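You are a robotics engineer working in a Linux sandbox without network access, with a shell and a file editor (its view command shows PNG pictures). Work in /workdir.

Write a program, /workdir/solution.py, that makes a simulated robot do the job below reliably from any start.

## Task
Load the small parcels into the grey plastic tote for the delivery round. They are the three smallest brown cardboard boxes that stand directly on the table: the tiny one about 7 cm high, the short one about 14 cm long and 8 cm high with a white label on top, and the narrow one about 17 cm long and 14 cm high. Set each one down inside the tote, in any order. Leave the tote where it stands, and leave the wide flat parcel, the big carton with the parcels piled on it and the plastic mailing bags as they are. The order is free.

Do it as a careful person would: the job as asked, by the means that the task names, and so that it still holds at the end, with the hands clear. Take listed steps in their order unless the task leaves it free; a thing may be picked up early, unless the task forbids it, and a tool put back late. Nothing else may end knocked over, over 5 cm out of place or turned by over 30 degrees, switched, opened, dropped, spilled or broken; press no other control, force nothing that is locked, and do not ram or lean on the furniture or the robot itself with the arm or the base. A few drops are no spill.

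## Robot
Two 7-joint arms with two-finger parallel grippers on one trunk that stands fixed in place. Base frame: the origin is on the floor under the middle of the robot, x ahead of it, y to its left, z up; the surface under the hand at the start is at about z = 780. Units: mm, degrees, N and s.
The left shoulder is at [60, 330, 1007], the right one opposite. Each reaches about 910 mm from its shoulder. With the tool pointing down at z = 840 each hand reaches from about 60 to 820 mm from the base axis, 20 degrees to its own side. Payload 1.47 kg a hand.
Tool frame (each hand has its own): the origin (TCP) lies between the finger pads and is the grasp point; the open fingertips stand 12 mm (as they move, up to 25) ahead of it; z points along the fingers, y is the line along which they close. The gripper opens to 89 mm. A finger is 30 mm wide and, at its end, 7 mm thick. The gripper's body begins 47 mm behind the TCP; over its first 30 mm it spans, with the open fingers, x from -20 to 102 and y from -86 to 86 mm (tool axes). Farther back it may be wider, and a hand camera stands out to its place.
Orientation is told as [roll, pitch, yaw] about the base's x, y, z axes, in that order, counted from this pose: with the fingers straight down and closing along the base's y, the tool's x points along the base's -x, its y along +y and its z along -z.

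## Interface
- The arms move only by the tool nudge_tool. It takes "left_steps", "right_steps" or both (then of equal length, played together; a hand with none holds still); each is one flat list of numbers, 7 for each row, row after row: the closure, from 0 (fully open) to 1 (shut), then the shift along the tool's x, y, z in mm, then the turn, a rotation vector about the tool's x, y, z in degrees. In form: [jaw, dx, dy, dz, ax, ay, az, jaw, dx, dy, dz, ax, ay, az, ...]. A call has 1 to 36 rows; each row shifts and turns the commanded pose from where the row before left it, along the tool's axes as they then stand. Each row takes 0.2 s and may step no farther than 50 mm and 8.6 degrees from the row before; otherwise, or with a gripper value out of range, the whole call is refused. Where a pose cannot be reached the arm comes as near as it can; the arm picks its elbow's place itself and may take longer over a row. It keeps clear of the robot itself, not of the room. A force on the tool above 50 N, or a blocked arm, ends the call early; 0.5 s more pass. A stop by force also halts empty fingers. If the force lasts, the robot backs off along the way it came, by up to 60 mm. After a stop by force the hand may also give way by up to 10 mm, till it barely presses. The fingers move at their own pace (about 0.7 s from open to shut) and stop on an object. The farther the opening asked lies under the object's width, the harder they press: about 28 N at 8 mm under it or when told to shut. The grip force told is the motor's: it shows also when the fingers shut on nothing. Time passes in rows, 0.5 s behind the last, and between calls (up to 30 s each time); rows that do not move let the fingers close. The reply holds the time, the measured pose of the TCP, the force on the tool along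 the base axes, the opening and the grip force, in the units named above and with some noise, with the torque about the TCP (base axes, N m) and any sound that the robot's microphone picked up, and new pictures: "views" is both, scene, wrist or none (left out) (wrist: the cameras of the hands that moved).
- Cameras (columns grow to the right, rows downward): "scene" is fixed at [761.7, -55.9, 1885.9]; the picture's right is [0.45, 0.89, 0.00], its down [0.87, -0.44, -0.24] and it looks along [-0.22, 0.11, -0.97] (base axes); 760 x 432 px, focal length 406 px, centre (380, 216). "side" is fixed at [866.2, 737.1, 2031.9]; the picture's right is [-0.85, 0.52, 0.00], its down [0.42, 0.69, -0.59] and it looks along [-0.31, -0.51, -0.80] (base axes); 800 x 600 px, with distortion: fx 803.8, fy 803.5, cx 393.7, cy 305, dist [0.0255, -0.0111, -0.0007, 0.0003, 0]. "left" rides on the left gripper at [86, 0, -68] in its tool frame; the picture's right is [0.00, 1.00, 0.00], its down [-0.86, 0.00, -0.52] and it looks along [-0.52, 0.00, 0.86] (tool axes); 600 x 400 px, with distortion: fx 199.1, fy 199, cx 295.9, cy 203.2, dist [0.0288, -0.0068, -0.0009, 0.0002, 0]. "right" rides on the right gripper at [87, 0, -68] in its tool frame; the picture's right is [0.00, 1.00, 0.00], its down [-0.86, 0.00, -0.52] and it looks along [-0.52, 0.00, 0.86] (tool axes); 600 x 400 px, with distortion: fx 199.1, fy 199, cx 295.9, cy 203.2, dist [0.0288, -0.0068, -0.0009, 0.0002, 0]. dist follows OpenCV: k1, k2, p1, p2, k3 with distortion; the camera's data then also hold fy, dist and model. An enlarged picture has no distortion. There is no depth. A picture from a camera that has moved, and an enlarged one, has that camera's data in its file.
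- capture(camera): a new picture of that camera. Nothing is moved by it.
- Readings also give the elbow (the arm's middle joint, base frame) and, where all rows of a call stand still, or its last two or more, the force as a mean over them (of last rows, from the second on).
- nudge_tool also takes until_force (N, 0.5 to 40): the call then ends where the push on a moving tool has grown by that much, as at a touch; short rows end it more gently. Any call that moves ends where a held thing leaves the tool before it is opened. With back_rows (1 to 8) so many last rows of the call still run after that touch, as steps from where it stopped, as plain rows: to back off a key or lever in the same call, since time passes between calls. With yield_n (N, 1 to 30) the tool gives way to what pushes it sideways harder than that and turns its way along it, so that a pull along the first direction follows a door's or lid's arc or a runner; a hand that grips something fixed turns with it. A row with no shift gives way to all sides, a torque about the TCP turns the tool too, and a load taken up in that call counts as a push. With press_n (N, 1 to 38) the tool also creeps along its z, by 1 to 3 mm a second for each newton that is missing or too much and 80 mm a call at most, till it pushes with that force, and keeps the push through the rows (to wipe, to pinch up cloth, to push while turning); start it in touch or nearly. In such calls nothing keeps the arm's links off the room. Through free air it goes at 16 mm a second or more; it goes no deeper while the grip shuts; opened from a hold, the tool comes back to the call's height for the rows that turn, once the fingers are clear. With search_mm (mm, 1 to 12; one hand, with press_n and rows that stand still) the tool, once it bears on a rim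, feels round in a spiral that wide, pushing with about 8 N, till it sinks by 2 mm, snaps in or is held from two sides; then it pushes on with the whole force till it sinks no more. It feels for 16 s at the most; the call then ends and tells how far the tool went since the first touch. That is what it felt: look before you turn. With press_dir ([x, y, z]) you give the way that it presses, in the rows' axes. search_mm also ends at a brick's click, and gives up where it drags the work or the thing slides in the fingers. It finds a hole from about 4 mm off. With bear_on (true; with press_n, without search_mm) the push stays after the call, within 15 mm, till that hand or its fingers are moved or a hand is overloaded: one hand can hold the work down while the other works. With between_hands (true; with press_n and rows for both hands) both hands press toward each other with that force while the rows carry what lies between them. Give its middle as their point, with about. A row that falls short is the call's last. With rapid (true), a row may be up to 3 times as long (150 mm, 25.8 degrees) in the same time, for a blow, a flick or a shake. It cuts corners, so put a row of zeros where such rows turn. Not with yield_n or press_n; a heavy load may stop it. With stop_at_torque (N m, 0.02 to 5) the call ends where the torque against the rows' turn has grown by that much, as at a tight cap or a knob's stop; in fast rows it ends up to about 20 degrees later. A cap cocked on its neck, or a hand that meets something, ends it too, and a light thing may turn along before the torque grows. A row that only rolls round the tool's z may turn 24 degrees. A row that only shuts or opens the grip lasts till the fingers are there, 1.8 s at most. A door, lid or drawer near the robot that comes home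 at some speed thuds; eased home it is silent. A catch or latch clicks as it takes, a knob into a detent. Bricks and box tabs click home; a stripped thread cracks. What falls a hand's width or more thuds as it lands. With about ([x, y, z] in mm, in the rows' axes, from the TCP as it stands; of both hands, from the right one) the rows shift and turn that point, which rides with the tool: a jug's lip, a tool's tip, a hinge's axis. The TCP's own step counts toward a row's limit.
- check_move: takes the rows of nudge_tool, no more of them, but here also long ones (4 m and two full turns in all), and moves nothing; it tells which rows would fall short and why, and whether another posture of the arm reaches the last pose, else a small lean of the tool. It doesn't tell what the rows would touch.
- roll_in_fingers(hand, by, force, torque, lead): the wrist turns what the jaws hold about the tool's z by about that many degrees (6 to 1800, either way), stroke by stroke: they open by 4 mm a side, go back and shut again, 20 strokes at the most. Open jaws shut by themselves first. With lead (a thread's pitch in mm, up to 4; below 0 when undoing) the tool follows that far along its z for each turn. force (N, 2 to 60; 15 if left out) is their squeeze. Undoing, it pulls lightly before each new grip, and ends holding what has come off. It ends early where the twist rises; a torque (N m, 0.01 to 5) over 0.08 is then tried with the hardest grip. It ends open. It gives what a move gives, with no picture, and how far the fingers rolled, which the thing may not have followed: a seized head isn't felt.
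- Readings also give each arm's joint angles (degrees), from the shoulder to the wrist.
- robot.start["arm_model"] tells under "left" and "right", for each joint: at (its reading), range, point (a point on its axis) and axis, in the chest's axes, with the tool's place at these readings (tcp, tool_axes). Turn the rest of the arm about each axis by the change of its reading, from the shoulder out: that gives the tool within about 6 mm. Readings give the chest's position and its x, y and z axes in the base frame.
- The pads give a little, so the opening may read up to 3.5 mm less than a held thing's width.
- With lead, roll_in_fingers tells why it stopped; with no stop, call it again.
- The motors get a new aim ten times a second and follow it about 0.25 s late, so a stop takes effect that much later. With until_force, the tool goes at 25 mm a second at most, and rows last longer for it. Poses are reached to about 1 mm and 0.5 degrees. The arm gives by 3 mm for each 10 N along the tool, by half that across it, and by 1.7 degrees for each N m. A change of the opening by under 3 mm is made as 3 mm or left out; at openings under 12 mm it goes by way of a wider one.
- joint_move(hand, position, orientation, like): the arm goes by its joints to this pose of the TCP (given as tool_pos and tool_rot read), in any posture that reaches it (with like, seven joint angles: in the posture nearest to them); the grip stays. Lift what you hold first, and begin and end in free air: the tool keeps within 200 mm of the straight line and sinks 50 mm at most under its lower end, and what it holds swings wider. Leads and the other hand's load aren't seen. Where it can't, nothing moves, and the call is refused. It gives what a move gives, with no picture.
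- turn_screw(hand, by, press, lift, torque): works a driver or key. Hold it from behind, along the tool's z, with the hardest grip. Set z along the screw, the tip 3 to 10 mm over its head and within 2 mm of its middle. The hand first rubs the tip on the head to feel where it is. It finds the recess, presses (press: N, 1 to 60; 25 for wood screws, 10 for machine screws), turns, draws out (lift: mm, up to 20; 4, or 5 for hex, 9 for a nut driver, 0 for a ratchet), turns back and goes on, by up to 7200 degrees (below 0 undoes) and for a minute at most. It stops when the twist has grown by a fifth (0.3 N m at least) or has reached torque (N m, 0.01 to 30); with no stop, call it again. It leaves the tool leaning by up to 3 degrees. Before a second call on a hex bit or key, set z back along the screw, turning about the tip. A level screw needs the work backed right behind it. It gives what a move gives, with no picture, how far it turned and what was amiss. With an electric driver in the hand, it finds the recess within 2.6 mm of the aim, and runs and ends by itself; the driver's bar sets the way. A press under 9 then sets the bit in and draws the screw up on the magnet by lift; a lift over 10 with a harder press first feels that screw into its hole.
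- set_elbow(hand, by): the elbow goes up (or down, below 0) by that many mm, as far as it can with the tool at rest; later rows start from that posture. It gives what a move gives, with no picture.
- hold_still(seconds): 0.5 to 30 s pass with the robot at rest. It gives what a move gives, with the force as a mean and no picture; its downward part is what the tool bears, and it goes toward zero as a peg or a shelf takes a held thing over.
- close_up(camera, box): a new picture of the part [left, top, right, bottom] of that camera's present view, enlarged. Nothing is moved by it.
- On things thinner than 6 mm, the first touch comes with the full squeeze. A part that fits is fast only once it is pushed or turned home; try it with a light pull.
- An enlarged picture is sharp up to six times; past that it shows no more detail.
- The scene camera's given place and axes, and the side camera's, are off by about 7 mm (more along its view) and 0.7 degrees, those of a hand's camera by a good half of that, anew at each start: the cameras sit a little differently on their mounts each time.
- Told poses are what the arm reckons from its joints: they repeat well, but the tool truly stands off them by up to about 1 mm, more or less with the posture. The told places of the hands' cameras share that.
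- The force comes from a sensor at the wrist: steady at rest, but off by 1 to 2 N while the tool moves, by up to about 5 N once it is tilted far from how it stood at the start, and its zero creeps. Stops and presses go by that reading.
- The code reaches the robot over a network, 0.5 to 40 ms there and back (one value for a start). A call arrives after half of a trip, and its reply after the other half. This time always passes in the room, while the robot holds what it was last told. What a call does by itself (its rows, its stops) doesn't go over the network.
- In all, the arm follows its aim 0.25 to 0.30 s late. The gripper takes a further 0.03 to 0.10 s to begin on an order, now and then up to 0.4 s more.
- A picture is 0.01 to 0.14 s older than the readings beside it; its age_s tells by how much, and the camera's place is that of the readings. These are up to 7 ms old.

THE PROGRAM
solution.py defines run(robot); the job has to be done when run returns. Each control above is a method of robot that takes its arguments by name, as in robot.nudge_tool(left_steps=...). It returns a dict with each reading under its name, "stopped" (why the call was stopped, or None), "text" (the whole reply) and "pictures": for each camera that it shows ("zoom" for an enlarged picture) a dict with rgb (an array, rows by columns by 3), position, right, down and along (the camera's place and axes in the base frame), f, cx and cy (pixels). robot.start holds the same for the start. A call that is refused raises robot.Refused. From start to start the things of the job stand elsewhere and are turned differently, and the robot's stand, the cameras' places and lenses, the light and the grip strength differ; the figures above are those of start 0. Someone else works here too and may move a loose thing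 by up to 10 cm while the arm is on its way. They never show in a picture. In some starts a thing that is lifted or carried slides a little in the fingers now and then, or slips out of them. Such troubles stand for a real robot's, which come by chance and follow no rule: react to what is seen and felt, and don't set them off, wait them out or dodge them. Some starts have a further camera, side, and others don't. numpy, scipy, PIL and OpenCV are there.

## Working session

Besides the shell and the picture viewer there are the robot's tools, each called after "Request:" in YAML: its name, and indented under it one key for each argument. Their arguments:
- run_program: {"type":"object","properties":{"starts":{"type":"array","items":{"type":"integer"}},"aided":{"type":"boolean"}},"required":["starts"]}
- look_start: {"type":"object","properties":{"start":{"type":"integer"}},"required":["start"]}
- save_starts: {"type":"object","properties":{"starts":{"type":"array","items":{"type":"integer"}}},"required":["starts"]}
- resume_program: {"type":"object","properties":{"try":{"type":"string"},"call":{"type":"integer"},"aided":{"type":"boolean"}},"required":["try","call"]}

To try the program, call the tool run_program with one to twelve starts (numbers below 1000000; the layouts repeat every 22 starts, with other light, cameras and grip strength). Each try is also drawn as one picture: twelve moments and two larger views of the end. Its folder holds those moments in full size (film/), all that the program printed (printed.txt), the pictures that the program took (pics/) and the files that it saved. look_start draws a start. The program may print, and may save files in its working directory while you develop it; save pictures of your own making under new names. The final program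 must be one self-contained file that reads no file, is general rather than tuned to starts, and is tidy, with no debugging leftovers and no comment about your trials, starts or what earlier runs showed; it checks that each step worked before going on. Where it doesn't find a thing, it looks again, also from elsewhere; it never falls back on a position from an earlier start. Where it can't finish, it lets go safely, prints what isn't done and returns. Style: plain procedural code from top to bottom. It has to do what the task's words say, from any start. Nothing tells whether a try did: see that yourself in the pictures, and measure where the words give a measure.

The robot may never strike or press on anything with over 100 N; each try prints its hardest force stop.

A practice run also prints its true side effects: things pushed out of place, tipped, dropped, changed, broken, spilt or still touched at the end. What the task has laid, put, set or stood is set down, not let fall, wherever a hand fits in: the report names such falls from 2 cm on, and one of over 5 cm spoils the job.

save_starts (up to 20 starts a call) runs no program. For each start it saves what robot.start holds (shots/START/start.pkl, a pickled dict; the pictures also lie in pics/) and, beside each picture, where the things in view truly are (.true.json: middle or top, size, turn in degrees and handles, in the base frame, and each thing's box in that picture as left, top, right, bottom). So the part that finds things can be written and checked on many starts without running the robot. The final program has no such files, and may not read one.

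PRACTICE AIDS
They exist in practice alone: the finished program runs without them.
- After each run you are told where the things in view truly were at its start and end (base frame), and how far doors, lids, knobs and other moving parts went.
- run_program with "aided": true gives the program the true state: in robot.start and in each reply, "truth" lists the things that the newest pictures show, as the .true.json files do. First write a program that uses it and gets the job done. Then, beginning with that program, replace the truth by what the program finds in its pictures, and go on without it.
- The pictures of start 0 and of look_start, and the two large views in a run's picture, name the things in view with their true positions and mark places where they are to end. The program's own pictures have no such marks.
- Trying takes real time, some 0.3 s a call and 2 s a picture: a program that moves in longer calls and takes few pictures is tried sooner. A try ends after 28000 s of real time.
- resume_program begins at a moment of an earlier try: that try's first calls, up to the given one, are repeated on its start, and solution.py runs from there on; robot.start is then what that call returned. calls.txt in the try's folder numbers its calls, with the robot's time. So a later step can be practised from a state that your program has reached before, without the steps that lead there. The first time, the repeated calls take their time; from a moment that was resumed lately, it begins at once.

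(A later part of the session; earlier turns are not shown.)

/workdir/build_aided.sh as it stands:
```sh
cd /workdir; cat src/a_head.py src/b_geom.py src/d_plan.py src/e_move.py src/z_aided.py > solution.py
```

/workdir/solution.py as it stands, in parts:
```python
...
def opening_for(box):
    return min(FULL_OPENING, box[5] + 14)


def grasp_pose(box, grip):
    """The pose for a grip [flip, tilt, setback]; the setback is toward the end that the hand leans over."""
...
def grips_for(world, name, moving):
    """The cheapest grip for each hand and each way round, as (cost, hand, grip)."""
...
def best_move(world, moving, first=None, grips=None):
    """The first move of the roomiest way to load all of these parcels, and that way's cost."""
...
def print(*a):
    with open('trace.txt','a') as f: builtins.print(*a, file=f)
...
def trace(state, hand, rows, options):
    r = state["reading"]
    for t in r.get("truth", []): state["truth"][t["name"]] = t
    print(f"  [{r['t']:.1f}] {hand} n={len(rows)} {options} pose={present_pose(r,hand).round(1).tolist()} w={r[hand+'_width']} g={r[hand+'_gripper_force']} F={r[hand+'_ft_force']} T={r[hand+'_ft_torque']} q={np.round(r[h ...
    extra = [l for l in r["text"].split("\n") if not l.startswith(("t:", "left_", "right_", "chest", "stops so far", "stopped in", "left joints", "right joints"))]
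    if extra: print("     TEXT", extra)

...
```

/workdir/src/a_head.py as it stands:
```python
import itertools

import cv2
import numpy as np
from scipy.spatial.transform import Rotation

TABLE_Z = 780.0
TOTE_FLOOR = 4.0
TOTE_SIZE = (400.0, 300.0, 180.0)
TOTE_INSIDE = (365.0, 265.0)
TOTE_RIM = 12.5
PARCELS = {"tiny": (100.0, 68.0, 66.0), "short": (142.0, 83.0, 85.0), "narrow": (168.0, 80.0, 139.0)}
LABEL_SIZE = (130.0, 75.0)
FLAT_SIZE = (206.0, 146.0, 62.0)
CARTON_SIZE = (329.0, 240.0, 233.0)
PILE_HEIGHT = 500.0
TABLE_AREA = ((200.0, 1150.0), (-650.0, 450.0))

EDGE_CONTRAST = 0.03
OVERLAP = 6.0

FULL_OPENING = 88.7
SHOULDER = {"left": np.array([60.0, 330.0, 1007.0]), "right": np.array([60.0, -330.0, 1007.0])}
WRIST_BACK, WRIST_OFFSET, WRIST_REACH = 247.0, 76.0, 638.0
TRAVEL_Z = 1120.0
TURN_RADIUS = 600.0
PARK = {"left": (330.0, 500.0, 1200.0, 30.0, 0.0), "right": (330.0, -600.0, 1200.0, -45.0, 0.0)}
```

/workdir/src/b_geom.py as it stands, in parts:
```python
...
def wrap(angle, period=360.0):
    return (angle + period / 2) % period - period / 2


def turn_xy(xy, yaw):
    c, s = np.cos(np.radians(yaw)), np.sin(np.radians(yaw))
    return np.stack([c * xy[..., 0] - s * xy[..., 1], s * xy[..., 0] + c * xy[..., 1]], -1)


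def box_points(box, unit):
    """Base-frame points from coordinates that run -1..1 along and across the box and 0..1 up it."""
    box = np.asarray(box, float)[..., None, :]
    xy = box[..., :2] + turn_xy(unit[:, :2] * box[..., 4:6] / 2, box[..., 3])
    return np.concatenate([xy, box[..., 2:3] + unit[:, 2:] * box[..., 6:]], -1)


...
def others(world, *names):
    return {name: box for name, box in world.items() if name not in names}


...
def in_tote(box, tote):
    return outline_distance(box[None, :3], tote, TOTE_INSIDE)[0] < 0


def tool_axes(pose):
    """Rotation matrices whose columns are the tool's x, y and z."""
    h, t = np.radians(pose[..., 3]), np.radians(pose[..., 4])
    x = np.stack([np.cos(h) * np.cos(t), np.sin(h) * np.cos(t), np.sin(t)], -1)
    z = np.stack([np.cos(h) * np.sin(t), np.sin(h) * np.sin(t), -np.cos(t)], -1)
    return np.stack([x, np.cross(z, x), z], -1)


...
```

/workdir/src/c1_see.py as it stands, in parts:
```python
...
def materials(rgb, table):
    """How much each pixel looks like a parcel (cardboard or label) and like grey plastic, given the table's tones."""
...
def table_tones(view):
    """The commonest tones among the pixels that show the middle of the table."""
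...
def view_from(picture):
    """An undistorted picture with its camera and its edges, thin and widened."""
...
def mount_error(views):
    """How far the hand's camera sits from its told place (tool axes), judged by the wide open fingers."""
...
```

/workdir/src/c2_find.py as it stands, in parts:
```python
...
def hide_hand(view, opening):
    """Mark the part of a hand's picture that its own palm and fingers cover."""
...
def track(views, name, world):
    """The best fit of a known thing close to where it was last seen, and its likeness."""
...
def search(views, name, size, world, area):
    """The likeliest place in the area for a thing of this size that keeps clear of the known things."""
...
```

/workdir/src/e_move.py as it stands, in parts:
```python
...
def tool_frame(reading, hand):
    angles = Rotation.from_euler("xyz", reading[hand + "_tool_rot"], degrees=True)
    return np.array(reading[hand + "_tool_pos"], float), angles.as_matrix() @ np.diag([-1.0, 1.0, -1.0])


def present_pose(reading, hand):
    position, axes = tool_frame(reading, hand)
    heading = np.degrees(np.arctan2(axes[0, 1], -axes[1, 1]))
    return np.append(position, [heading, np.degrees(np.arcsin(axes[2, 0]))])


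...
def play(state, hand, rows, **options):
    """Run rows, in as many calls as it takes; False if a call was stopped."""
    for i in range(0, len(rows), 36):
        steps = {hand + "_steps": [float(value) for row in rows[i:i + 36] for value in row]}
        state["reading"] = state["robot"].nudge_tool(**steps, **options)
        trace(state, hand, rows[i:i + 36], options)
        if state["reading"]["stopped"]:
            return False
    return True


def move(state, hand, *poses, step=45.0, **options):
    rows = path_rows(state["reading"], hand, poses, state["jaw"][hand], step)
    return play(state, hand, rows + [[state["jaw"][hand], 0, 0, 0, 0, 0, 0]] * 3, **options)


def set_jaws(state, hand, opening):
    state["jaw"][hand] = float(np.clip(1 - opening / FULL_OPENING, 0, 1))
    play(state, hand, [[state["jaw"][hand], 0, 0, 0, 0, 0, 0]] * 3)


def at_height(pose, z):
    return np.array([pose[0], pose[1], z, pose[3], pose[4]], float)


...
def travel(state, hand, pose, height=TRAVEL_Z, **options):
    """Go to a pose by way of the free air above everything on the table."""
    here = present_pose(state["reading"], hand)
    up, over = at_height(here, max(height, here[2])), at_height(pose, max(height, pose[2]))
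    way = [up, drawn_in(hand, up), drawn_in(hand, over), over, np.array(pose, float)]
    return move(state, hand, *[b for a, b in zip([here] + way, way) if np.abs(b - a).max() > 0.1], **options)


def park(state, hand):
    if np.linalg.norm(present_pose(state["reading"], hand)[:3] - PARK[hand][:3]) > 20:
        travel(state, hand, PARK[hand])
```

```bash
cd /workdir && python - <<'E'
p='src/a_head.py'; s=open(p).read()
s=s.replace("OVERLAP = 6.0\n","OVERLAP = 6.0\nFOUND = 0.5\n")
s+='''LOOKOUTS = {"left": [(560, 170, 1200, -25, 35), (470, 60, 1200, -55, 25)],
            "right": [(560, 60, 1200, 0, 35), (600, -320, 1200, 15, 40), (420, -250, 1200, 0, 25)]}
FURTHER_LOOKOUTS = [(300, -330, 1170, 30, 25), (560, -450, 1170, -20, 30), (640, -150, 1150, 0, 20), (450, -60, 1150, 60, 25)]

GRIP_FORCE = 9.0
TOO_TIGHT = 300.0
ROUNDS = 14
'''
open(p,'w').write(s)

p='src/e_move.py'; s=open(p).read()
s=s.replace("        trace(state, hand, rows[i:i + 36], options)\n","")
s=s.replace('''def set_jaws(state, hand, opening):
    state["jaw"][hand] = float(np.clip(1 - opening / FULL_OPENING, 0, 1))
    play(state, hand, [[state["jaw"][hand], 0, 0, 0, 0, 0, 0]] * 3)
''','''def set_jaws(state, hand, opening):
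    jaw = float(np.clip(1 - opening / FULL_OPENING, 0, 1))
    if jaw != state["jaw"][hand]:
        state["jaw"][hand] = jaw
        play(state, hand, [[jaw, 0, 0, 0, 0, 0, 0]] * 3)
''')
s+='''

def make_room_for(state, hand):
    park(state, "left" if hand == "right" else "right")
'''
open(p,'w').write(s)

p='src/b_geom.py'; s=open(p).read()
s=s.replace('''def tool_axes(''','''def aligned(box, like):
    """The box with its yaw told the same way round as another's."""
    return np.array([*box[:3], like[3] + wrap(box[3] - like[3], 180), *box[4:]])


def displacement(box, before):
    """How far the corner that has moved most has moved."""
    corners = np.array(list(itertools.product((-1, 1), (-1, 1), (0,))))
    return np.linalg.norm(box_points(aligned(box, before), corners) - box_points(before, corners), axis=1).max()


def around(box, radius):
    return [(middle - radius, middle + radius) for middle in box[:2]]


def tool_axes(''')
open(p,'w').write(s)
E
cat > src/f_look.py <<'E'


# ---------------------------------------------------------------- looking

def photograph(state, camera):
    return view_from(state["robot"].capture(camera=camera)["pictures"][camera])


def hand_photograph(state, hand):
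    reading = state["reading"]
    return dict(photograph(state, hand), tool=tool_frame(reading, hand), opening=reading[hand + "_width"])


def hand_view(state, hand, view):
    """A hand's picture with its camera's place corrected, the hand itself masked and the materials told apart."""
    error, table = state["cameras"][hand]
    view["position"] = view["position"] + view["tool"][1] @ error
    hide_hand(view, view["opening"])
    return view | materials(view["rgb"], table)


def look(state, hand):
    return hand_view(state, hand, hand_photograph(state, hand))


def look_from(state, hand, poses):
    """Views from these poses; a hand's first ones also calibrate its camera."""
    make_room_for(state, hand)
    set_jaws(state, hand, FULL_OPENING)
    views = []
    for pose in poses:
        travel(state, hand, pose)
        views.append(hand_photograph(state, hand))
    if hand not in state["cameras"]:
        state["cameras"][hand] = mount_error(views), table_tones(views[0])
    return [hand_view(state, hand, view) for view in views]


def calibrate_scene(state, view, tote):
    """Note the shift that makes the scene camera agree with the hands' cameras about the tote."""
    table = table_tones(view)
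    seen, score = search([view | materials(view["rgb"], table)], "tote", TOTE_SIZE, {}, around(tote, 40))
    if score > FOUND:
        state["cameras"]["scene"] = np.append(tote[:2] - seen[:2], 0), table


def scene_views(state):
    if "scene" not in state["cameras"]:
        return []
    shift, table = state["cameras"]["scene"]
    view = photograph(state, "scene")
    return [dict(view, position=view["position"] + shift) | materials(view["rgb"], table)]


def find_parcel(state, views, name, world):
    """Look for a parcel where it is likeliest first, then anywhere and lying on any of its faces."""
    size = PARCELS[name]
    sizes = [(*sorted(size[:k] + size[k + 1:], reverse=True), size[k]) for k in (2, 1, 0)]
    searches = [(TABLE_AREA, sizes)]
    if name in state["loaded"]:
        searches.insert(0, (around(world["tote"], 220), [state["loaded"][name]]))
    elif name not in state["slipped"]:
        searches.insert(0, (TABLE_AREA, sizes[:1]))
    for area, shapes in searches:
        box, score = max((search(views, name, shape, world, area) for shape in shapes), key=lambda fit: fit[1])
        if score > FOUND:
            break
    return box, score


def find_things(state, views):
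    """Everything that the views show, the large things first so that the small ones are not mistaken for them."""
    world = {}
    for name, size in (("tote", TOTE_SIZE), ("flat", FLAT_SIZE), ("carton", CARTON_SIZE)):
        box, score = search(views, name, size, world, TABLE_AREA)
        if score < (FOUND if name == "tote" else 0.8 * FOUND):
            return {}
        world[name] = box
    for name in sorted(PARCELS, key=PARCELS.get, reverse=True):
        box, score = find_parcel(state, views, name, world)
        if score > FOUND:
            world[name] = box
    return world


def survey(state):
    """Find everything afresh, with further views if a parcel is missing."""
    views = look_from(state, "left", LOOKOUTS["left"])
    park(state, "left")
    scene = photograph(state, "scene")
    views += look_from(state, "right", LOOKOUTS["right"])
    world = find_things(state, views)
    if not set(PARCELS) <= set(world):
        world = find_things(state, views[-2:] + look_from(state, "right", FURTHER_LOOKOUTS)) or world
    if world and "scene" not in state["cameras"]:
        calibrate_scene(state, scene, world["tote"])
    return world


def tote_has_moved(state, world, hand, held):
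    """Check the tote from above the place where a held parcel is to go; if it has moved, so has its load."""
    before = world["tote"]
    tote, score = search([look(state, hand)] + scene_views(state), "tote", TOTE_SIZE, {"held": held}, around(before, 125))
    if score < FOUND or displacement(tote, before) < 15:
        return False
    world["tote"] = tote = aligned(tote, before)
    for name in state["loaded"].keys() & world.keys():
        world[name][:2] = tote[:2] + turn_xy(world[name][:2] - before[:2], tote[3] - before[3])
        world[name][3] += tote[3] - before[3]
    return True
E
cat > src/g_work.py <<'E'


# ---------------------------------------------------------------- handling

def holding(state, hand):
    return state["reading"][hand + "_gripper_force"] > GRIP_FORCE / 3


def feel_to(state, hand, pose, step=10.0):
    """Move slowly and stop at a light touch; False if there was one."""
    return move(state, hand, pose, step=step, until_force=6)


def withdraw(state, hand):
    """Rise straight up, gently at first."""
    here = present_pose(state["reading"], hand)
    if here[2] < TRAVEL_Z - 50:
        move(state, hand, at_height(here, here[2] + 50), step=15)
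        move(state, hand, at_height(here, TRAVEL_Z))


def aim_at(state, world, name, hand, grip):
    """Come down over a parcel, looking twice on the way; where it stands, or None if it is not as expected."""
    box = world[name]
    top = box[2] + box[6]
    travel(state, hand, at_height(grasp_pose(box, grip), max(top + 130, TRAVEL_Z - 60)))
    state["reading"] = state["robot"].set_elbow(hand=hand, by=200)
    if not feel_to(state, hand, at_height(grasp_pose(box, grip), top + 130)):
        return None
    seen, score = search([look(state, hand)], name, box[4:], others(world, name), around(box, 110))
    if score < FOUND or displacement(seen, box) > 20:
        return None
    seen = aligned(seen, box)
    if not feel_to(state, hand, at_height(grasp_pose(seen, grip), top + 32)):
        return None
    close, score = track([look(state, hand)], name, world | {name: seen})
    if score < 0.8 * FOUND:
        return None
    # From so near, the ends of the parcel are out of sight: only its sides count.
    close[:2] += turn_xy(turn_xy(seen[:2] - close[:2], -close[3]) * [1, 0], close[3])
    return close if displacement(close, seen) < 8 else None


def straddle(state, hand, box, grip):
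    """Bring the open fingers down either side of a parcel, trying a little to each side if one lands on it."""
    for shift in (0, 2.5, -2.5):
        pose = grasp_pose(box, grip)
        pose[:2] += turn_xy(np.array([0, shift]), box[3])
        feel_to(state, hand, at_height(pose, box[2] + box[6] + 32))
        if feel_to(state, hand, pose, step=4):
            return True
        move(state, hand, at_height(pose, box[2] + box[6] + 32), step=15)
    return False


def squeeze(state, hand, width):
    """Close bit by bit until the grip is firm, so that a soft parcel is not crushed."""
    for under in (3, 6, 9):
        set_jaws(state, hand, width - under)
        if state["reading"][hand + "_gripper_force"] > GRIP_FORCE:
            return abs(state["reading"][hand + "_width"] - width) < 6
    return False


def carry(state, hand, box, grip):
    """Lift the held parcel clear of the tote's rim and bring it over this place; False if that failed."""
    goal = grasp_pose(box, grip)
    height = goal[2] + TOTE_SIZE[2] + 45
    lifted = move(state, hand, at_height(present_pose(state["reading"], hand), height), step=30)
    return lifted and travel(state, hand, at_height(goal, height), height=height, step=35) and holding(state, hand)


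def set_down(state, hand, box, grip):
    """Lower the held parcel until it bears; False if it met something too high to be the floor, or was lost."""
    goal = grasp_pose(box, grip)
    if feel_to(state, hand, at_height(goal, goal[2] + 35), step=20):
        move(state, hand, at_height(goal, goal[2] - 10), step=2.5, until_force=5)
    return holding(state, hand) and present_pose(state["reading"], hand)[2] < goal[2] + 50


def deliver(state, world, waiting, plan):
    """Set the held parcel down in the tote, following the tote if it has been moved; where it now stands, or None."""
    name, hand, grip = plan["name"], plan["hand"], plan["grip"]
    for _ in range(3):
        if plan["cost"] > TOO_TIGHT or not carry(state, hand, plan["spot"], grip):
            return None
        held = plan["spot"] + np.eye(7)[2] * (present_pose(state["reading"], hand) - grasp_pose(plan["spot"], grip))[2]
        if not tote_has_moved(state, world, hand, held):
            return plan["spot"] if set_down(state, hand, plan["spot"], grip) else None
        plan, _ = best_move(world, waiting, name, [(0.0, hand, grip)])
    return None


def load(state, world, waiting, plan):
    """Carry out one move; False if anything went otherwise than planned, so that a fresh survey is due."""
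    name, hand, grip = plan["name"], plan["hand"], plan["grip"]
    make_room_for(state, hand)
    set_jaws(state, hand, opening_for(world[name]))
    box, spot = aim_at(state, world, name, hand, grip), None
    if box is not None and straddle(state, hand, box, grip) and squeeze(state, hand, box[5]):
        spot = deliver(state, world, waiting, plan)
        if spot is None and holding(state, hand) and carry(state, hand, box, grip):
            set_down(state, hand, box, grip)
        if not holding(state, hand):
            state["slipped"].add(name)
    set_jaws(state, hand, opening_for(world[name]))
    withdraw(state, hand)
    if spot is None:
        return False
    state["slipped"].discard(name)
    state["loaded"][name] = tuple(spot[4:])
    world[name], score = track([look(state, hand)], name, world | {name: spot})
    return score > FOUND


# ---------------------------------------------------------------- the job

def is_loaded(world, name):
    return name in world and in_tote(world[name], world["tote"])


def next_move(state, world):
    """The parcels that are still to be set down and can be gripped, and the move to make first."""
    waiting = [name for name in PARCELS if name in world and (name in state["slipped"] or not is_loaded(world, name))]
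    waiting = [name for name in waiting if world[name][5] < FULL_OPENING
               and min(cost for cost, _, _ in grips_for(world, name, waiting)) < TOO_TIGHT]
    return waiting, best_move(world, waiting)[0] if waiting else None


def run(robot):
    state = {"robot": robot, "reading": robot.start, "jaw": {"left": 0.0, "right": 0.0},
             "cameras": {}, "loaded": {}, "slipped": set()}
    world, survey_due, idle = {}, True, 0
    for _ in range(ROUNDS):
        if survey_due:
            world = survey(state)
        waiting, plan = next_move(state, world)
        if plan:
            survey_due = not load(state, world, waiting, plan)
        elif not survey_due:
            survey_due = True
        elif all(is_loaded(world, name) for name in PARCELS) or idle:
            break
        else:
            idle += 1
    for hand in PARK:
        park(state, hand)
    undone = [name for name in PARCELS if not is_loaded(world, name)]
    print("Not seen in the tote: " + ", ".join(undone) if undone else "All three parcels are in the tote.")
E
cat > src/y_dev.py <<'E'


import pickle as _pk, time as _tm
_LOG = []
def _say(*a):
    with open('trace.txt', 'a') as f: print(*a, file=f)
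def _r(b): return None if b is None else np.round(b, 1).tolist()
class _Proxy:
    def __init__(s, robot): s.r = robot; s.start = robot.start; s.Refused = robot.Refused; s.n = 0; s.last = robot.start
    def __getattr__(s, name):
        def call(**k):
            r = getattr(s.r, name)(**k); s.n += 1
            if name in ('capture', 'close_up'):
                pic = {a: b for a, b in list(r['pictures'].values())[0].items() if a != 'rgb'}
                _LOG.append({'cam': k['camera'], 'pic': pic, 'n': s.n, 'reading': {a: b for a, b in s.last.items() if a not in ('pictures', 'truth')}})
                _pk.dump(_LOG, open('log.pkl', 'wb')); _say(f'  #{s.n} pic {len(_LOG)} {k["camera"]}')
                return r
            s.last = r
            for hand in ('left', 'right'):
                if k.get('hand') == hand or hand + '_steps' in k:
                    o = {a: b for a, b in k.items() if 'steps' not in a}
                    _say(f"  #{s.n} [{r['t']:.1f}] {hand} n={len(k.get(hand + '_steps', [])) // 7} {o} pose={_r(present_pose(r, hand))} w={r[hand+'_width']} g={r[hand+'_gripper_force']} F={r[hand+'_ft_force']} T={r[hand+'_ft_torque']} q={np.round(r[hand+'_joint angles']).astype(int).tolist()} stop={(r['stopped'] or '')[:100]}")
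            extra = [l for l in r["text"].split("\n") if l and not l.startswith(("t:", "left_", "right_", "chest", "stops so far", "stopped in", "left joints", "right joints"))]
            if extra and name != 'set_elbow': _say("     TEXT", extra)
            return r
        return call
def _spy(name, show):
    f = globals()[name]
    def g(*a, **k):
        t = _tm.process_time(); r = f(*a, **k); _say(name.upper(), show(a, r), f'{_tm.process_time() - t:.1f}s'); return r
    globals()[name] = g
_spy('search', lambda a, r: f'{a[1]} {len(a[0])}v {_r(r[0])} {r[1]:.2f}')
_spy('track', lambda a, r: f'{a[1]} {_r(r[0])} {r[1]:.2f}')
_spy('survey', lambda a, r: f"{ {n: np.round(b).astype(int).tolist() for n, b in r.items()} } cams { {n: _r(c[0]) for n, c in a[0]['cameras'].items()} }")
_spy('best_move', lambda a, r: f"{r[0]['name']} {r[0]['hand']} {_r(r[0]['grip'])} {_r(r[0]['spot'])} {r[0]['cost']:.1f} {r[1]:.1f}")
for _n in ('aim_at', 'deliver'): _spy(_n, lambda a, r: _r(r))
for _n in ('straddle', 'squeeze', 'set_down', 'tote_has_moved', 'load'): _spy(_n, lambda a, r: r)
_run = run
def run(robot): _run(_Proxy(robot))
E
cat > build.sh <<'E'
# usage: build.sh [dev]
cd /workdir; cat src/[a-h]*_*.py > solution.py; [ "$1" = dev ] && cat src/y_dev.py >> solution.py; python -c "import solution" && wc -l solution.py
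E
chmod +x build.sh; ./build.sh dev
```

```text
937 solution.py
```

Request:
run_program:
  starts: [44,19]

```text
start 44: the program ran to its end; ended at 455 s after 177 calls; force stops 0; side effects: tote was pushed out of place; parcel ink was dropped, not set down; tiny parcel was let fall 18 cm into its place; picture: runs/009_start44/film.png
truly, at the start (base frame, mm): narrow parcel middle [683.0, 187.0, 849.0], turned 94.0 degrees; tote top [400.0, -250.0, 784.0], turned -90.0 degrees; short parcel middle [658.0, -91.0, 822.0], turned -73.0 degrees; tiny parcel middle [822.0, -148.0, 813.0], turned -111.0 degrees; tote box middle [400.0, -250.0, 870.0], turned -90.0 degrees; right elastic cord middle [426.0, 731.0, 744.0]
truly, at the end (base frame, mm): narrow parcel middle [328.0, -200.0, 853.0], turned 97.0 degrees; tote top [349.0, -258.0, 784.0], turned -83.0 degrees; short parcel middle [325.0, -333.0, 826.0], turned -83.0 degrees; tiny parcel middle [554.0, -231.0, 813.0], turned -84.0 degrees
Not seen in the tote: tiny, short, narrow

start 19: the program ran to its end; ended at 247 s after 95 calls; force stops 0; side effects: none; picture: runs/009_start19/film.png
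truly, at the start (base frame, mm): narrow parcel middle [508.0, 121.0, 849.0], turned -161.0 degrees; tote top [378.0, -260.0, 784.0], turned 109.0 degrees; short parcel middle [699.0, -60.0, 822.0], turned -163.0 degrees; tiny parcel middle [822.0, -198.0, 813.0], turned -111.0 degrees; tote box middle [378.0, -260.0, 870.0], turned 109.0 degrees
truly, at the end (base frame, mm): narrow parcel middle [342.0, -183.0, 853.0], turned 109.0 degrees; tote top [378.0, -260.0, 784.0], turned 109.0 degrees; short parcel middle [350.0, -281.0, 826.0], turned 109.0 degrees; tiny parcel middle [451.0, -363.0, 817.0], turned 109.0 degrees
All three parcels are in the tote.
```

```bash
cd /workdir && cut -c1-250 runs/009_start44/trace.txt | sed 's/ T=\[[^]]*\]//' | head -150
```

```text
  #1 [7.4] right n=34 {} pose=[329.7, -599.9, 1201.3, -45.0, 0.0] w=88.8 g=0.0 F=[0.0, 0.3, -0.1] q=[9, -19, -41, 91, -13, 103, 12] stop=
  #2 [14.0] left n=30 {} pose=[560.8, 169.9, 1200.8, -24.9, 35.0] w=88.8 g=0.0 F=[0.1, -0.2, 0.2] q=[5, -15, 9, 108, 10, 52, -14] stop=
  #3 pic 1 left
  #4 [16.1] left n=7 {} pose=[469.4, 60.1, 1200.1, -54.9, 24.9] w=88.8 g=0.0 F=[-0.3, -0.3, 0.3] q=[14, -13, 12, 100, 15, 71, -31] stop=
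  #5 pic 2 left
  #6 [20.2] left n=15 {} pose=[331.0, 500.8, 1199.0, 29.9, 0.1] w=88.8 g=0.1 F=[0.0, -0.1, -0.1] q=[-18, -25, -10, 102, -4, 103, 2] stop=
  #7 pic 3 scene
  #8 [24.6] right n=19 {} pose=[561.0, 59.4, 1201.4, -0.2, 34.8] w=88.8 g=0.0 F=[-0.1, 0.1, -0.3] q=[31, 15, 19, 72, -32, 72, 53] stop=
  #9 pic 4 right
  #10 [27.8] right n=13 {} pose=[600.5, -319.5, 1200.8, 15.4, 40.3] w=88.8 g=0.1 F=[-0.2, 0.0, -0.2] q=[22, -15, -21, 111, 6, 45, -19] stop=
  #11 pic 5 right
  #12 [30.1] right n=8 {} pose=[420.7, -248.8, 1199.6, 0.0, 25.1] w=88.8 g=0.0 F=[-0.3, 0.0, -0.3] q=[14, -36, 2, 119, -6, 73, 16] stop=
  #13 pic 6 right
SEARCH tote 5v [401.1, -250.5, 780.0, 90.4, 400.0, 300.0, 180.0] 0.75 3.2s
SEARCH flat 5v [775.7, -334.3, 780.0, 172.3, 206.0, 146.0, 62.0] 0.83 7.8s
SEARCH carton 5v [1050.7, -69.7, 780.0, 62.9, 329.0, 240.0, 233.0] 0.60 1.6s
SEARCH narrow 5v [680.9, 186.8, 780.0, 4.0, 168.0, 80.0, 139.0] 0.74 3.6s
SEARCH short 5v [658.1, -90.6, 780.0, 17.5, 142.0, 83.0, 85.0] 0.92 4.6s
SEARCH tiny 5v [819.1, -147.7, 780.0, 70.9, 100.0, 68.0, 66.0] 0.70 3.6s
SEARCH tote 1v [403.5, -244.0, 780.0, 90.2, 400.0, 300.0, 180.0] 0.83 0.1s
SURVEY {'tote': [401, -251, 780, 90, 400, 300, 180], 'flat': [776, -334, 780, 172, 206, 146, 62], 'carton': [1051, -70, 780, 63, 329, 240, 233], 'narrow': [681, 187, 780, 4, 168, 80, 139], 'short': [658, -91, 780, 17, 142, 83, 85], 'tiny': [819, -148
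BEST_MOVE short right [0.0, 0.0, 0.0] [365.7, -322.8, 784.0, 360.4, 142.0, 83.0, 85.0] 0.1 13.0 1.6s
  #14 [59.7] right n=12 {} pose=[658.8, -91.5, 1059.9, 17.0, -0.1] w=88.8 g=0.0 F=[0.1, -0.1, -0.1] q=[20, 44, 4, 38, -3, 98, 6] stop=
  #15 [60.6] right n=0 {'hand': 'right', 'by': 200} pose=[658.7, -91.5, 1060.0, 17.0, -0.1] w=88.8 g=0.0 F=[0.0, 0.0, 0.1] q=[20, 44, 4, 38, -3, 98, 6] stop=
  #16 [64.3] right n=10 {'until_force': 6} pose=[658.4, -91.5, 995.2, 17.5, -0.1] w=88.8 g=0.2 F=[0.1, 0.0, 0.2] q=[19, 37, 4, 60, -2, 83, 5] stop=
  #17 pic 7 right
SEARCH short 1v [658.2, -90.0, 780.0, 17.9, 142.0, 83.0, 85.0] 0.95 0.4s
  #18 [69.9] right n=13 {'until_force': 6} pose=[658.6, -90.5, 896.5, 18.0, -0.1] w=88.8 g=0.0 F=[-0.1, -0.2, 0.1] q=[19, 38, 4, 74, -3, 68, 5] stop=
  #19 pic 8 right
TRACK short [658.2, -90.7, 780.0, 17.9, 142.0, 83.0, 85.0] 0.75 0.2s
AIM_AT [658.4, -90.6, 780.0, 17.9, 142.0, 83.0, 85.0] 0.8s
  #20 [71.5] right n=4 {'until_force': 6} pose=[658.6, -90.5, 896.6, 18.0, -0.1] w=88.8 g=0.0 F=[0.0, -0.1, 0.2] q=[19, 38, 4, 74, -3, 68, 5] stop=
  #21 [75.7] right n=18 {'until_force': 6} pose=[657.9, -90.3, 840.7, 17.7, 0.3] w=88.8 g=0.1 F=[0.0, 0.0, -0.2] q=[19, 41, 4, 79, -3, 59, 6] stop=
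STRADDLE True 0.0s
  #22 [77.1] right n=3 {} pose=[658.0, -90.3, 841.1, 17.7, 0.4] w=82.3 g=4.7 F=[0.3, 0.0, 0.9] q=[19, 41, 4, 79, -3, 59, 6] stop=
  #23 [78.2] right n=3 {} pose=[658.3, -90.6, 841.2, 17.7, 0.4] w=81.6 g=10.8 F=[0.1, -0.1, 2.7] q=[19, 41, 4, 79, -3, 59, 6] stop=
SQUEEZE True 0.0s
  #24 [81.0] right n=11 {} pose=[658.5, -90.0, 1068.0, 17.7, 0.3] w=81.6 g=10.8 F=[0.1, 0.1, -1.5] q=[20, 45, 4, 34, -3, 100, 5] stop=
  #25 [84.8] right n=16 {} pose=[365.7, -322.8, 1068.3, 0.4, -0.2] w=81.6 g=10.5 F=[-0.1, -0.1, -1.2] q=[10, -34, -6, 131, -3, 83, 5] stop=
  #26 pic 9 right
  #27 pic 10 scene
SEARCH tote 2v [400.9, -249.9, 780.0, 90.4, 400.0, 300.0, 180.0] 0.75 0.7s
TOTE_HAS_MOVED False 0.9s
  #28 [94.4] right n=13 {'until_force': 6} pose=[366.0, -322.5, 879.9, 0.4, 0.1] w=81.6 g=10.4 F=[0.1, 0.1, -1.0] q=[9, -26, -8, 157, -5, 49, 5] stop=
  #29 [97.3] right n=22 {'until_force': 5} pose=[366.8, -322.6, 856.6, 0.4, 0.4] w=81.6 g=11.0 F=[0.0, -0.1, 0.6] q=[9, -23, -8, 159, -4, 43, 4] stop=stopped in row 12 (right hand): the force on the tool changed by as much as was
SET_DOWN True 0.0s
DELIVER [365.7, -322.8, 784.0, 360.4, 142.0, 83.0, 85.0] 1.0s
  #30 [98.7] right n=3 {} pose=[366.9, -322.6, 856.7, 0.4, 0.4] w=88.8 g=0.1 F=[0.0, -0.1, 0.0] q=[9, -23, -8, 159, -4, 43, 4] stop=
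  #31 [100.7] right n=7 {} pose=[366.4, -322.6, 906.5, 0.4, -0.1] w=88.8 g=0.1 F=[-0.1, 0.0, 0.1] q=[9, -28, -7, 154, -4, 54, 4] stop=
  #32 [102.8] right n=8 {} pose=[365.8, -322.9, 1120.3, 0.3, 0.9] w=88.8 g=0.1 F=[-0.2, -0.2, 0.1] q=[9, -33, -5, 122, -3, 90, 4] stop=
  #33 pic 11 right
TRACK short [366.2, -321.5, 784.0, 360.3, 142.0, 83.0, 85.0] 1.03 0.2s
LOAD True 2.1s
BEST_MOVE tiny right [0.0, 35.0, 20.0] [328.5, -167.1, 784.0, 180.4, 100.0, 68.0, 66.0] 11.2 13.0 0.3s
  #34 [104.9] right n=3 {} pose=[365.9, -322.9, 1120.2, 0.3, 0.9] w=82.0 g=0.1 F=[0.0, -0.2, 0.1] q=[9, -33, -5, 122, -3, 90, 4] stop=
  #35 [109.5] right n=20 {} pose=[812.1, -165.2, 1057.9, 70.8, 39.0] w=82.0 g=0.2 F=[-0.1, 0.2, -0.1] q=[7, 54, -13, 34, 46, 74, -78] stop=
  #36 [110.4] right n=0 {'hand': 'right', 'by': 200} pose=[812.1, -165.4, 1057.9, 70.8, 39.0] w=82.0 g=0.1 F=[-0.2, 0.2, 0.1] q=[7, 54, -13, 34, 46, 74, -78] stop=
  #37 [114.8] right n=12 {'until_force': 6} pose=[812.0, -166.4, 976.2, 71.0, 35.9] w=82.0 g=0.0 F=[-0.2, 0.4, 0.2] q=[7, 61, -12, 32, 45, 76, -76] stop=
  #38 pic 12 right
SEARCH tiny 1v [821.1, -146.4, 780.0, 69.9, 100.0, 68.0, 66.0] 0.89 0.2s
  #39 [120.1] right n=13 {'until_force': 6} pose=[813.7, -165.3, 878.0, 70.1, 34.8] w=82.0 g=0.0 F=[0.1, 0.1, -0.1] q=[10, 64, -16, 43, 51, 67, -83] stop=
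  #40 pic 13 right
TRACK tiny [821.1, -146.9, 780.0, 69.3, 100.0, 68.0, 66.0] 0.92 0.2s
AIM_AT [821.3, -146.5, 780.0, 69.3, 100.0, 68.0, 66.0] 0.5s
  #41 [121.7] right n=4 {'until_force': 6} pose=[814.8, -165.1, 878.0, 69.1, 35.2] w=82.0 g=0.1 F=[-0.3, 0.2, -0.1] q=[11, 62, -16, 46, 52, 65, -84] stop=
  #42 [125.5] right n=16 {'until_force': 6} pose=[814.0, -166.3, 830.0, 69.1, 34.8] w=82.0 g=0.1 F=[0.1, 0.1, 0.3] q=[11, 66, -15, 47, 52, 62, -86] stop=
STRADDLE True 0.0s
  #43 [131.5] right n=3 {} pose=[813.9, -166.3, 830.1, 69.1, 34.8] w=68.0 g=5.6 F=[0.2, 0.2, 0.6] q=[11, 66, -15, 47, 52, 62, -86] stop=
  #44 [132.8] right n=3 {} pose=[813.9, -166.4, 830.2, 69.1, 34.8] w=68.0 g=19.6 F=[0.1, -0.1, 0.4] q=[11, 66, -15, 47, 52, 62, -86] stop=
SQUEEZE True 0.0s
  #45 [135.6] right n=11 {} pose=[813.5, -166.1, 1058.7, 68.8, 38.5] w=68.0 g=20.5 F=[-0.2, 0.4, -1.1] q=[8, 55, -14, 33, 46, 75, -75] stop=
  #46 [138.4] right n=22 {} pose=[497.0, -185.9, 1057.9, 124.5, 36.7] w=62.4 g=0.0 F=[-0.5, -0.1, 0.2] q=[15, 9, -15, 95, 32, 98, -126] stop=stopped in row 13 (right hand): the held thing left the tool; the commanded pose is now
     TEXT ['heard: thud']
DELIVER None 0.0s
  #47 [139.8] right n=3 {} pose=[497.5, -186.0, 1058.0, 124.6, 36.7] w=82.3 g=0.1 F=[0.0, -0.3, 0.1] q=[15, 10, -15, 94, 32, 98, -126] stop=
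  #48 [141.8] right n=7 {} pose=[496.7, -185.2, 1108.0, 124.6, 36.7] w=82.3 g=0.0 F=[0.2, -0.3, 0.1] q=[14, 10, -14, 86, 33, 105, -122] stop=
  #49 [143.1] right n=4 {} pose=[497.3, -186.8, 1119.4, 124.6, 36.7] w=82.3 g=0.1 F=[-0.5, -0.1, 0.0] q=[14, 10, -14, 84, 33, 107, -122] stop=
LOAD False 0.6s
  #50 [148.9] right n=26 {} pose=[330.7, -599.2, 1202.1, -45.0, -0.1] w=82.3 g=0.0 F=[-0.1, 0.0, 0.1] q=[-30, -13, -12, 91, -3, 102, 3] stop=
  #51 [151.8] left n=12 {} pose=[559.8, 169.8, 1200.2, -25.2, 34.9] w=88.8 g=0.1 F=[0.3, -0.3, -0.1] q=[5, -15, 9, 108, 10, 53, -14] stop=
  #52 pic 14 left
  #53 [153.9] left n=7 {} pose=[470.6, 60.1, 1199.9, -54.8, 25.0] w=88.8 g=0.0 F=[-0.1, -0.3, 0.2] q=[14, -13, 12, 100, 15, 71, -31] stop=
  #54 pic 15 left
  #55 [157.5] left n=15 {} pose=[329.7, 499.6, 1200.4, 29.8, 0.1] w=88.8 g=0.1 F=[-0.2, -0.1, -0.2] q=[-16, -25, -11, 102, -5, 103, 3] stop=
  #56 pic 16 scene
  #57 [159.0] right n=3 {} pose=[330.7, -598.9, 1202.4, -45.0, -0.1] w=88.3 g=0.1 F=[0.1, 0.2, 0.0] q=[-30, -13, -12, 91, -3, 102, 3] stop=
  #58 [163.3] right n=19 {} pose=[560.5, 59.1, 1200.5, -0.3, 35.2] w=88.3 g=0.0 F=[-0.4, 0.4, -0.3] q=[5, 21, 56, 71, -47, 77, 60] stop=
  #59 pic 17 right
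  #60 [166.6] right n=13 {} pose=[601.2, -320.6, 1200.9, 15.2, 39.8] w=88.3 g=0.1 F=[-0.4, 0.4, 0.0] q=[-14, -14, 10, 110, 20, 48, -27] stop=
  #61 pic 18 right
  #62 [168.8] right n=8 {} pose=[419.8, -249.8, 1200.2, -0.1, 25.3] w=88.3 g=0.0 F=[-0.3, -0.3, -0.2] q=[-17, -40, 20, 119, 13, 74, 0] stop=
  #63 pic 19 right
SEARCH tote 5v [350.1, -257.9, 780.0, 97.1, 400.0, 300.0, 180.0] 0.71 1.9s
SEARCH flat 5v [775.8, -334.3, 780.0, 172.5, 206.0, 146.0, 62.0] 0.85 4.5s
SEARCH carton 5v [1049.7, -73.4, 780.0, 63.2, 329.0, 240.0, 233.0] 0.71 1.4s
SEARCH narrow 5v [680.8, 186.5, 780.0, 184.5, 168.0, 80.0, 139.0] 0.72 3.0s
SEARCH short 5v [320.7, -333.1, 784.0, 6.7, 142.0, 83.0, 85.0] 0.85 1.1s
SEARCH tiny 5v [552.5, -230.8, 780.0, 97.0, 100.0, 68.0, 66.0] 0.82 2.5s
SEARCH tiny 5v [553.0, -230.1, 780.0, 97.7, 100.0, 66.0, 68.0] 0.87 2.2s
SEARCH tiny 5v [554.3, -215.4, 780.0, 98.6, 68.0, 66.0, 100.0] 0.62 2.1s
SURVEY {'tote': [350, -258, 780, 97, 400, 300, 180], 'flat': [776, -334, 780, 172, 206, 146, 62], 'carton': [1050, -73, 780, 63, 329, 240, 233], 'narrow': [681, 186, 780, 185, 168, 80, 139], 'short': [321, -333, 784, 7, 142, 83, 85], 'tiny': [553, -2
BEST_MOVE narrow left [180.0, 0.0, 0.0] [330.8, -199.8, 784.0, 187.1, 168.0, 80.0, 139.0] 0.1 0.1 0.1s
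  #64 [190.3] right n=12 {} pose=[330.5, -600.3, 1200.0, -44.9, -0.2] w=88.3 g=0.0 F=[-0.3, 0.1, 0.0] q=[-38, -13, -6, 92, -1, 101, 1] stop=
  #65 [194.1] left n=16 {} pose=[682.2, 188.1, 1060.2, 4.6, 0.3] w=88.8 g=0.1 F=[0.2, -0.1, 0.0] q=[8, 40, 10, 46, -7, 95, 20] stop=
  #66 [195.0] left n=0 {'hand': 'left', 'by': 200} pose=[682.2, 188.1, 1060.4, 4.6, 0.3] w=88.8 g=0.1 F=[0.0, -0.2, 0.0] q=[8, 40, 10, 46, -7, 95, 20] stop=
  #67 [196.6] left n=5 {'until_force': 6} pose=[681.1, 186.8, 1048.9, 4.6, 0.3] w=88.8 g=0.0 F=[-0.1, -0.1, 0.1] q=[8, 38, 10, 50, -6, 92, 20] stop=
  #68 pic 20 left
SEARCH narrow 1v [684.7, 186.0, 780.0, 4.0, 168.0, 80.0, 139.0] 0.86 0.3s
  #69 [202.0] left n=13 {'until_force': 6} pose=[683.8, 185.8, 951.1, 4.1, -0.3] w=88.8 g=0.1 F=[0.0, -0.3, 0.0] q=[6, 36, 10, 69, -6, 75, 20] stop=
  #70 pic 21 left
TRACK narrow [685.2, 186.4, 780.0, 184.2, 168.0, 80.0, 139.0] 0.82 0.1s
AIM_AT [684.7, 186.4, 780.0, 184.2, 168.0, 80.0, 139.0] 0.6s
  #71 [203.6] left n=4 {'until_force': 6} pose=[685.0, 186.2, 951.3, 4.1, -0.2] w=88.8 g=0.0 F=[-0.1, 0.0, -0.1] q=[6, 37, 10, 69, -6, 75, 20] stop=
  #72 [207.8] left n=18 {'until_force': 6} pose=[684.7, 186.1, 893.7, 4.0, 0.1] w=88.8 g=0.0 F=[-0.1, -0.1, -0.1] q=[5, 38, 12, 76, -8, 66, 21] stop=
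STRADDLE True 0.0s
  #73 [213.7] left n=3 {} pose=[684.9, 186.5, 893.9, 4.5, 0.1] w=80.0 g=6.0 F=[0.7, 1.8, 0.7] q=[5, 38, 12, 76, -8, 66, 22] stop=
  #74 [215.1] left n=3 {} pose=[684.6, 186.3, 894.0, 4.5, 0.2] w=80.0 g=20.8 F=[-0.2, 1.0, 1.2] q=[5, 38, 12, 76, -8, 66, 22] stop=
SQUEEZE True 0.0s
  #75 [217.8] left n=11 {} pose=[685.7, 186.9, 1122.8, 4.0, 5.5] w=80.0 g=20.3 F=[0.0, -0.2, -4.4] q=[9, 42, 11, 32, -8, 100, 19] stop=
  #76 [220.2] left n=21 {} pose=[538.6, 60.8, 1122.7, 5.4, 4.0] w=73.6 g=0.1 F=[0.1, -0.1, 0.1] q=[17, 14, 16, 76, -6, 88, 38] stop=stopped in row 9 (left hand): the held thing left the tool; the commanded pose is now the measure
     TEXT ['heard: thud']
DELIVER None 0.0s
  #77 [221.6] left n=3 {} pose=[538.8, 60.9, 1122.7, 5.4, 4.0] w=88.8 g=0.0 F=[0.2, -0.2, 0.0] q=[17, 14, 16, 75, -6, 88, 38] stop=
LOAD False 0.6s
  #78 [223.9] left n=9 {} pose=[559.6, 170.2, 1200.1, -24.9, 35.1] w=88.8 g=0.1 F=[0.1, -0.3, 0.1] q=[10, -15, 4, 108, 9, 52, -13] stop=
  #79 pic 22 left
  #80 [225.9] left n=7 {} pose=[469.6, 60.2, 1199.5, -55.1, 24.8] w=88.8 g=0.0 F=[-0.4, -0.6, 0.3] q=[20, -13, 8, 100, 14, 70, -30] stop=
  #81 pic 23 left
  #82 [229.6] left n=15 {} pose=[329.8, 500.0, 1199.2, 30.1, 0.1] w=88.8 g=0.0 F=[0.0, -0.3, -0.2] q=[-11, -26, -14, 102, -6, 103, 5] stop=
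  #83 pic 24 scene
  #84 [234.1] right n=19 {} pose=[559.5, 60.5, 1199.3, 0.0, 35.1] w=88.3 g=0.1 F=[-0.1, 0.4, -0.3] q=[1, 25, 65, 71, -53, 81, 61] stop=
  #85 pic 25 right
  #86 [237.3] right n=13 {} pose=[600.2, -320.8, 1199.1, 14.9, 40.0] w=88.3 g=0.1 F=[0.0, 0.4, -0.7] q=[-21, -15, 16, 110, 22, 48, -29] stop=
  #87 pic 26 right
  #88 [239.5] right n=8 {} pose=[419.9, -250.2, 1199.8, 0.1, 24.9] w=88.3 g=0.1 F=[-0.1, 0.4, -0.4] q=[-24, -42, 23, 119, 17, 75, -4] stop=
  #89 pic 27 right
SEARCH tote 5v [350.2, -257.9, 780.0, 97.2, 400.0, 300.0, 180.0] 0.72 1.9s
SEARCH flat 5v [775.1, -333.6, 780.0, -7.7, 206.0, 146.0, 62.0] 0.86 4.4s
SEARCH carton 5v [1049.4, -72.5, 780.0, 63.0, 329.0, 240.0, 233.0] 0.72 1.3s
SEARCH narrow 5v [611.3, 116.0, 780.0, -3.9, 168.0, 80.0, 139.0] 0.76 3.2s
SEARCH narrow 5v [320.7, -376.6, 784.0, 96.7, 168.0, 139.0, 80.0] 0.51 2.4s
SEARCH narrow 5v [597.3, 115.1, 780.0, -4.5, 139.0, 80.0, 168.0] 0.54 3.4s
SEARCH short 5v [321.2, -333.1, 784.0, 6.7, 142.0, 83.0, 85.0] 0.85 1.2s
SEARCH tiny 5v [553.1, -230.8, 780.0, 97.0, 100.0, 68.0, 66.0] 0.82 2.8s
SEARCH tiny 5v [553.6, -230.3, 780.0, 97.0, 100.0, 66.0, 68.0] 0.87 2.7s
SEARCH tiny 5v [554.7, -215.9, 780.0, 99.4, 68.0, 66.0, 100.0] 0.61 2.4s
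SURVEY {'tote': [350, -258, 780, 97, 400, 300, 180], 'flat': [775, -334, 780, -8, 206, 146, 62], 'carton': [1049, -73, 780, 63, 329, 240, 233], 'narrow': [611, 116, 780, -4, 168, 80, 139], 'short': [321, -333, 784, 7, 142, 83, 85], 'tiny': [554, -230
BEST_MOVE narrow left [0.0, 0.0, 0.0] [330.9, -199.8, 784.0, 367.2, 168.0, 80.0, 139.0] 0.1 0.1 0.1s
  #90 [267.8] right n=12 {} pose=[329.9, -599.7, 1200.4, -45.0, 0.2] w=88.3 g=0.1 F=[0.0, 0.2, 0.0] q=[-45, -13, 0, 92, 0, 101, 0] stop=
  #91 [271.6] left n=16 {} pose=[609.9, 115.2, 1059.6, -3.9, -0.2] w=88.8 g=0.1 F=[-0.3, 0.0, 0.2] q=[12, 25, 13, 70, -5, 86, 20] stop=
```

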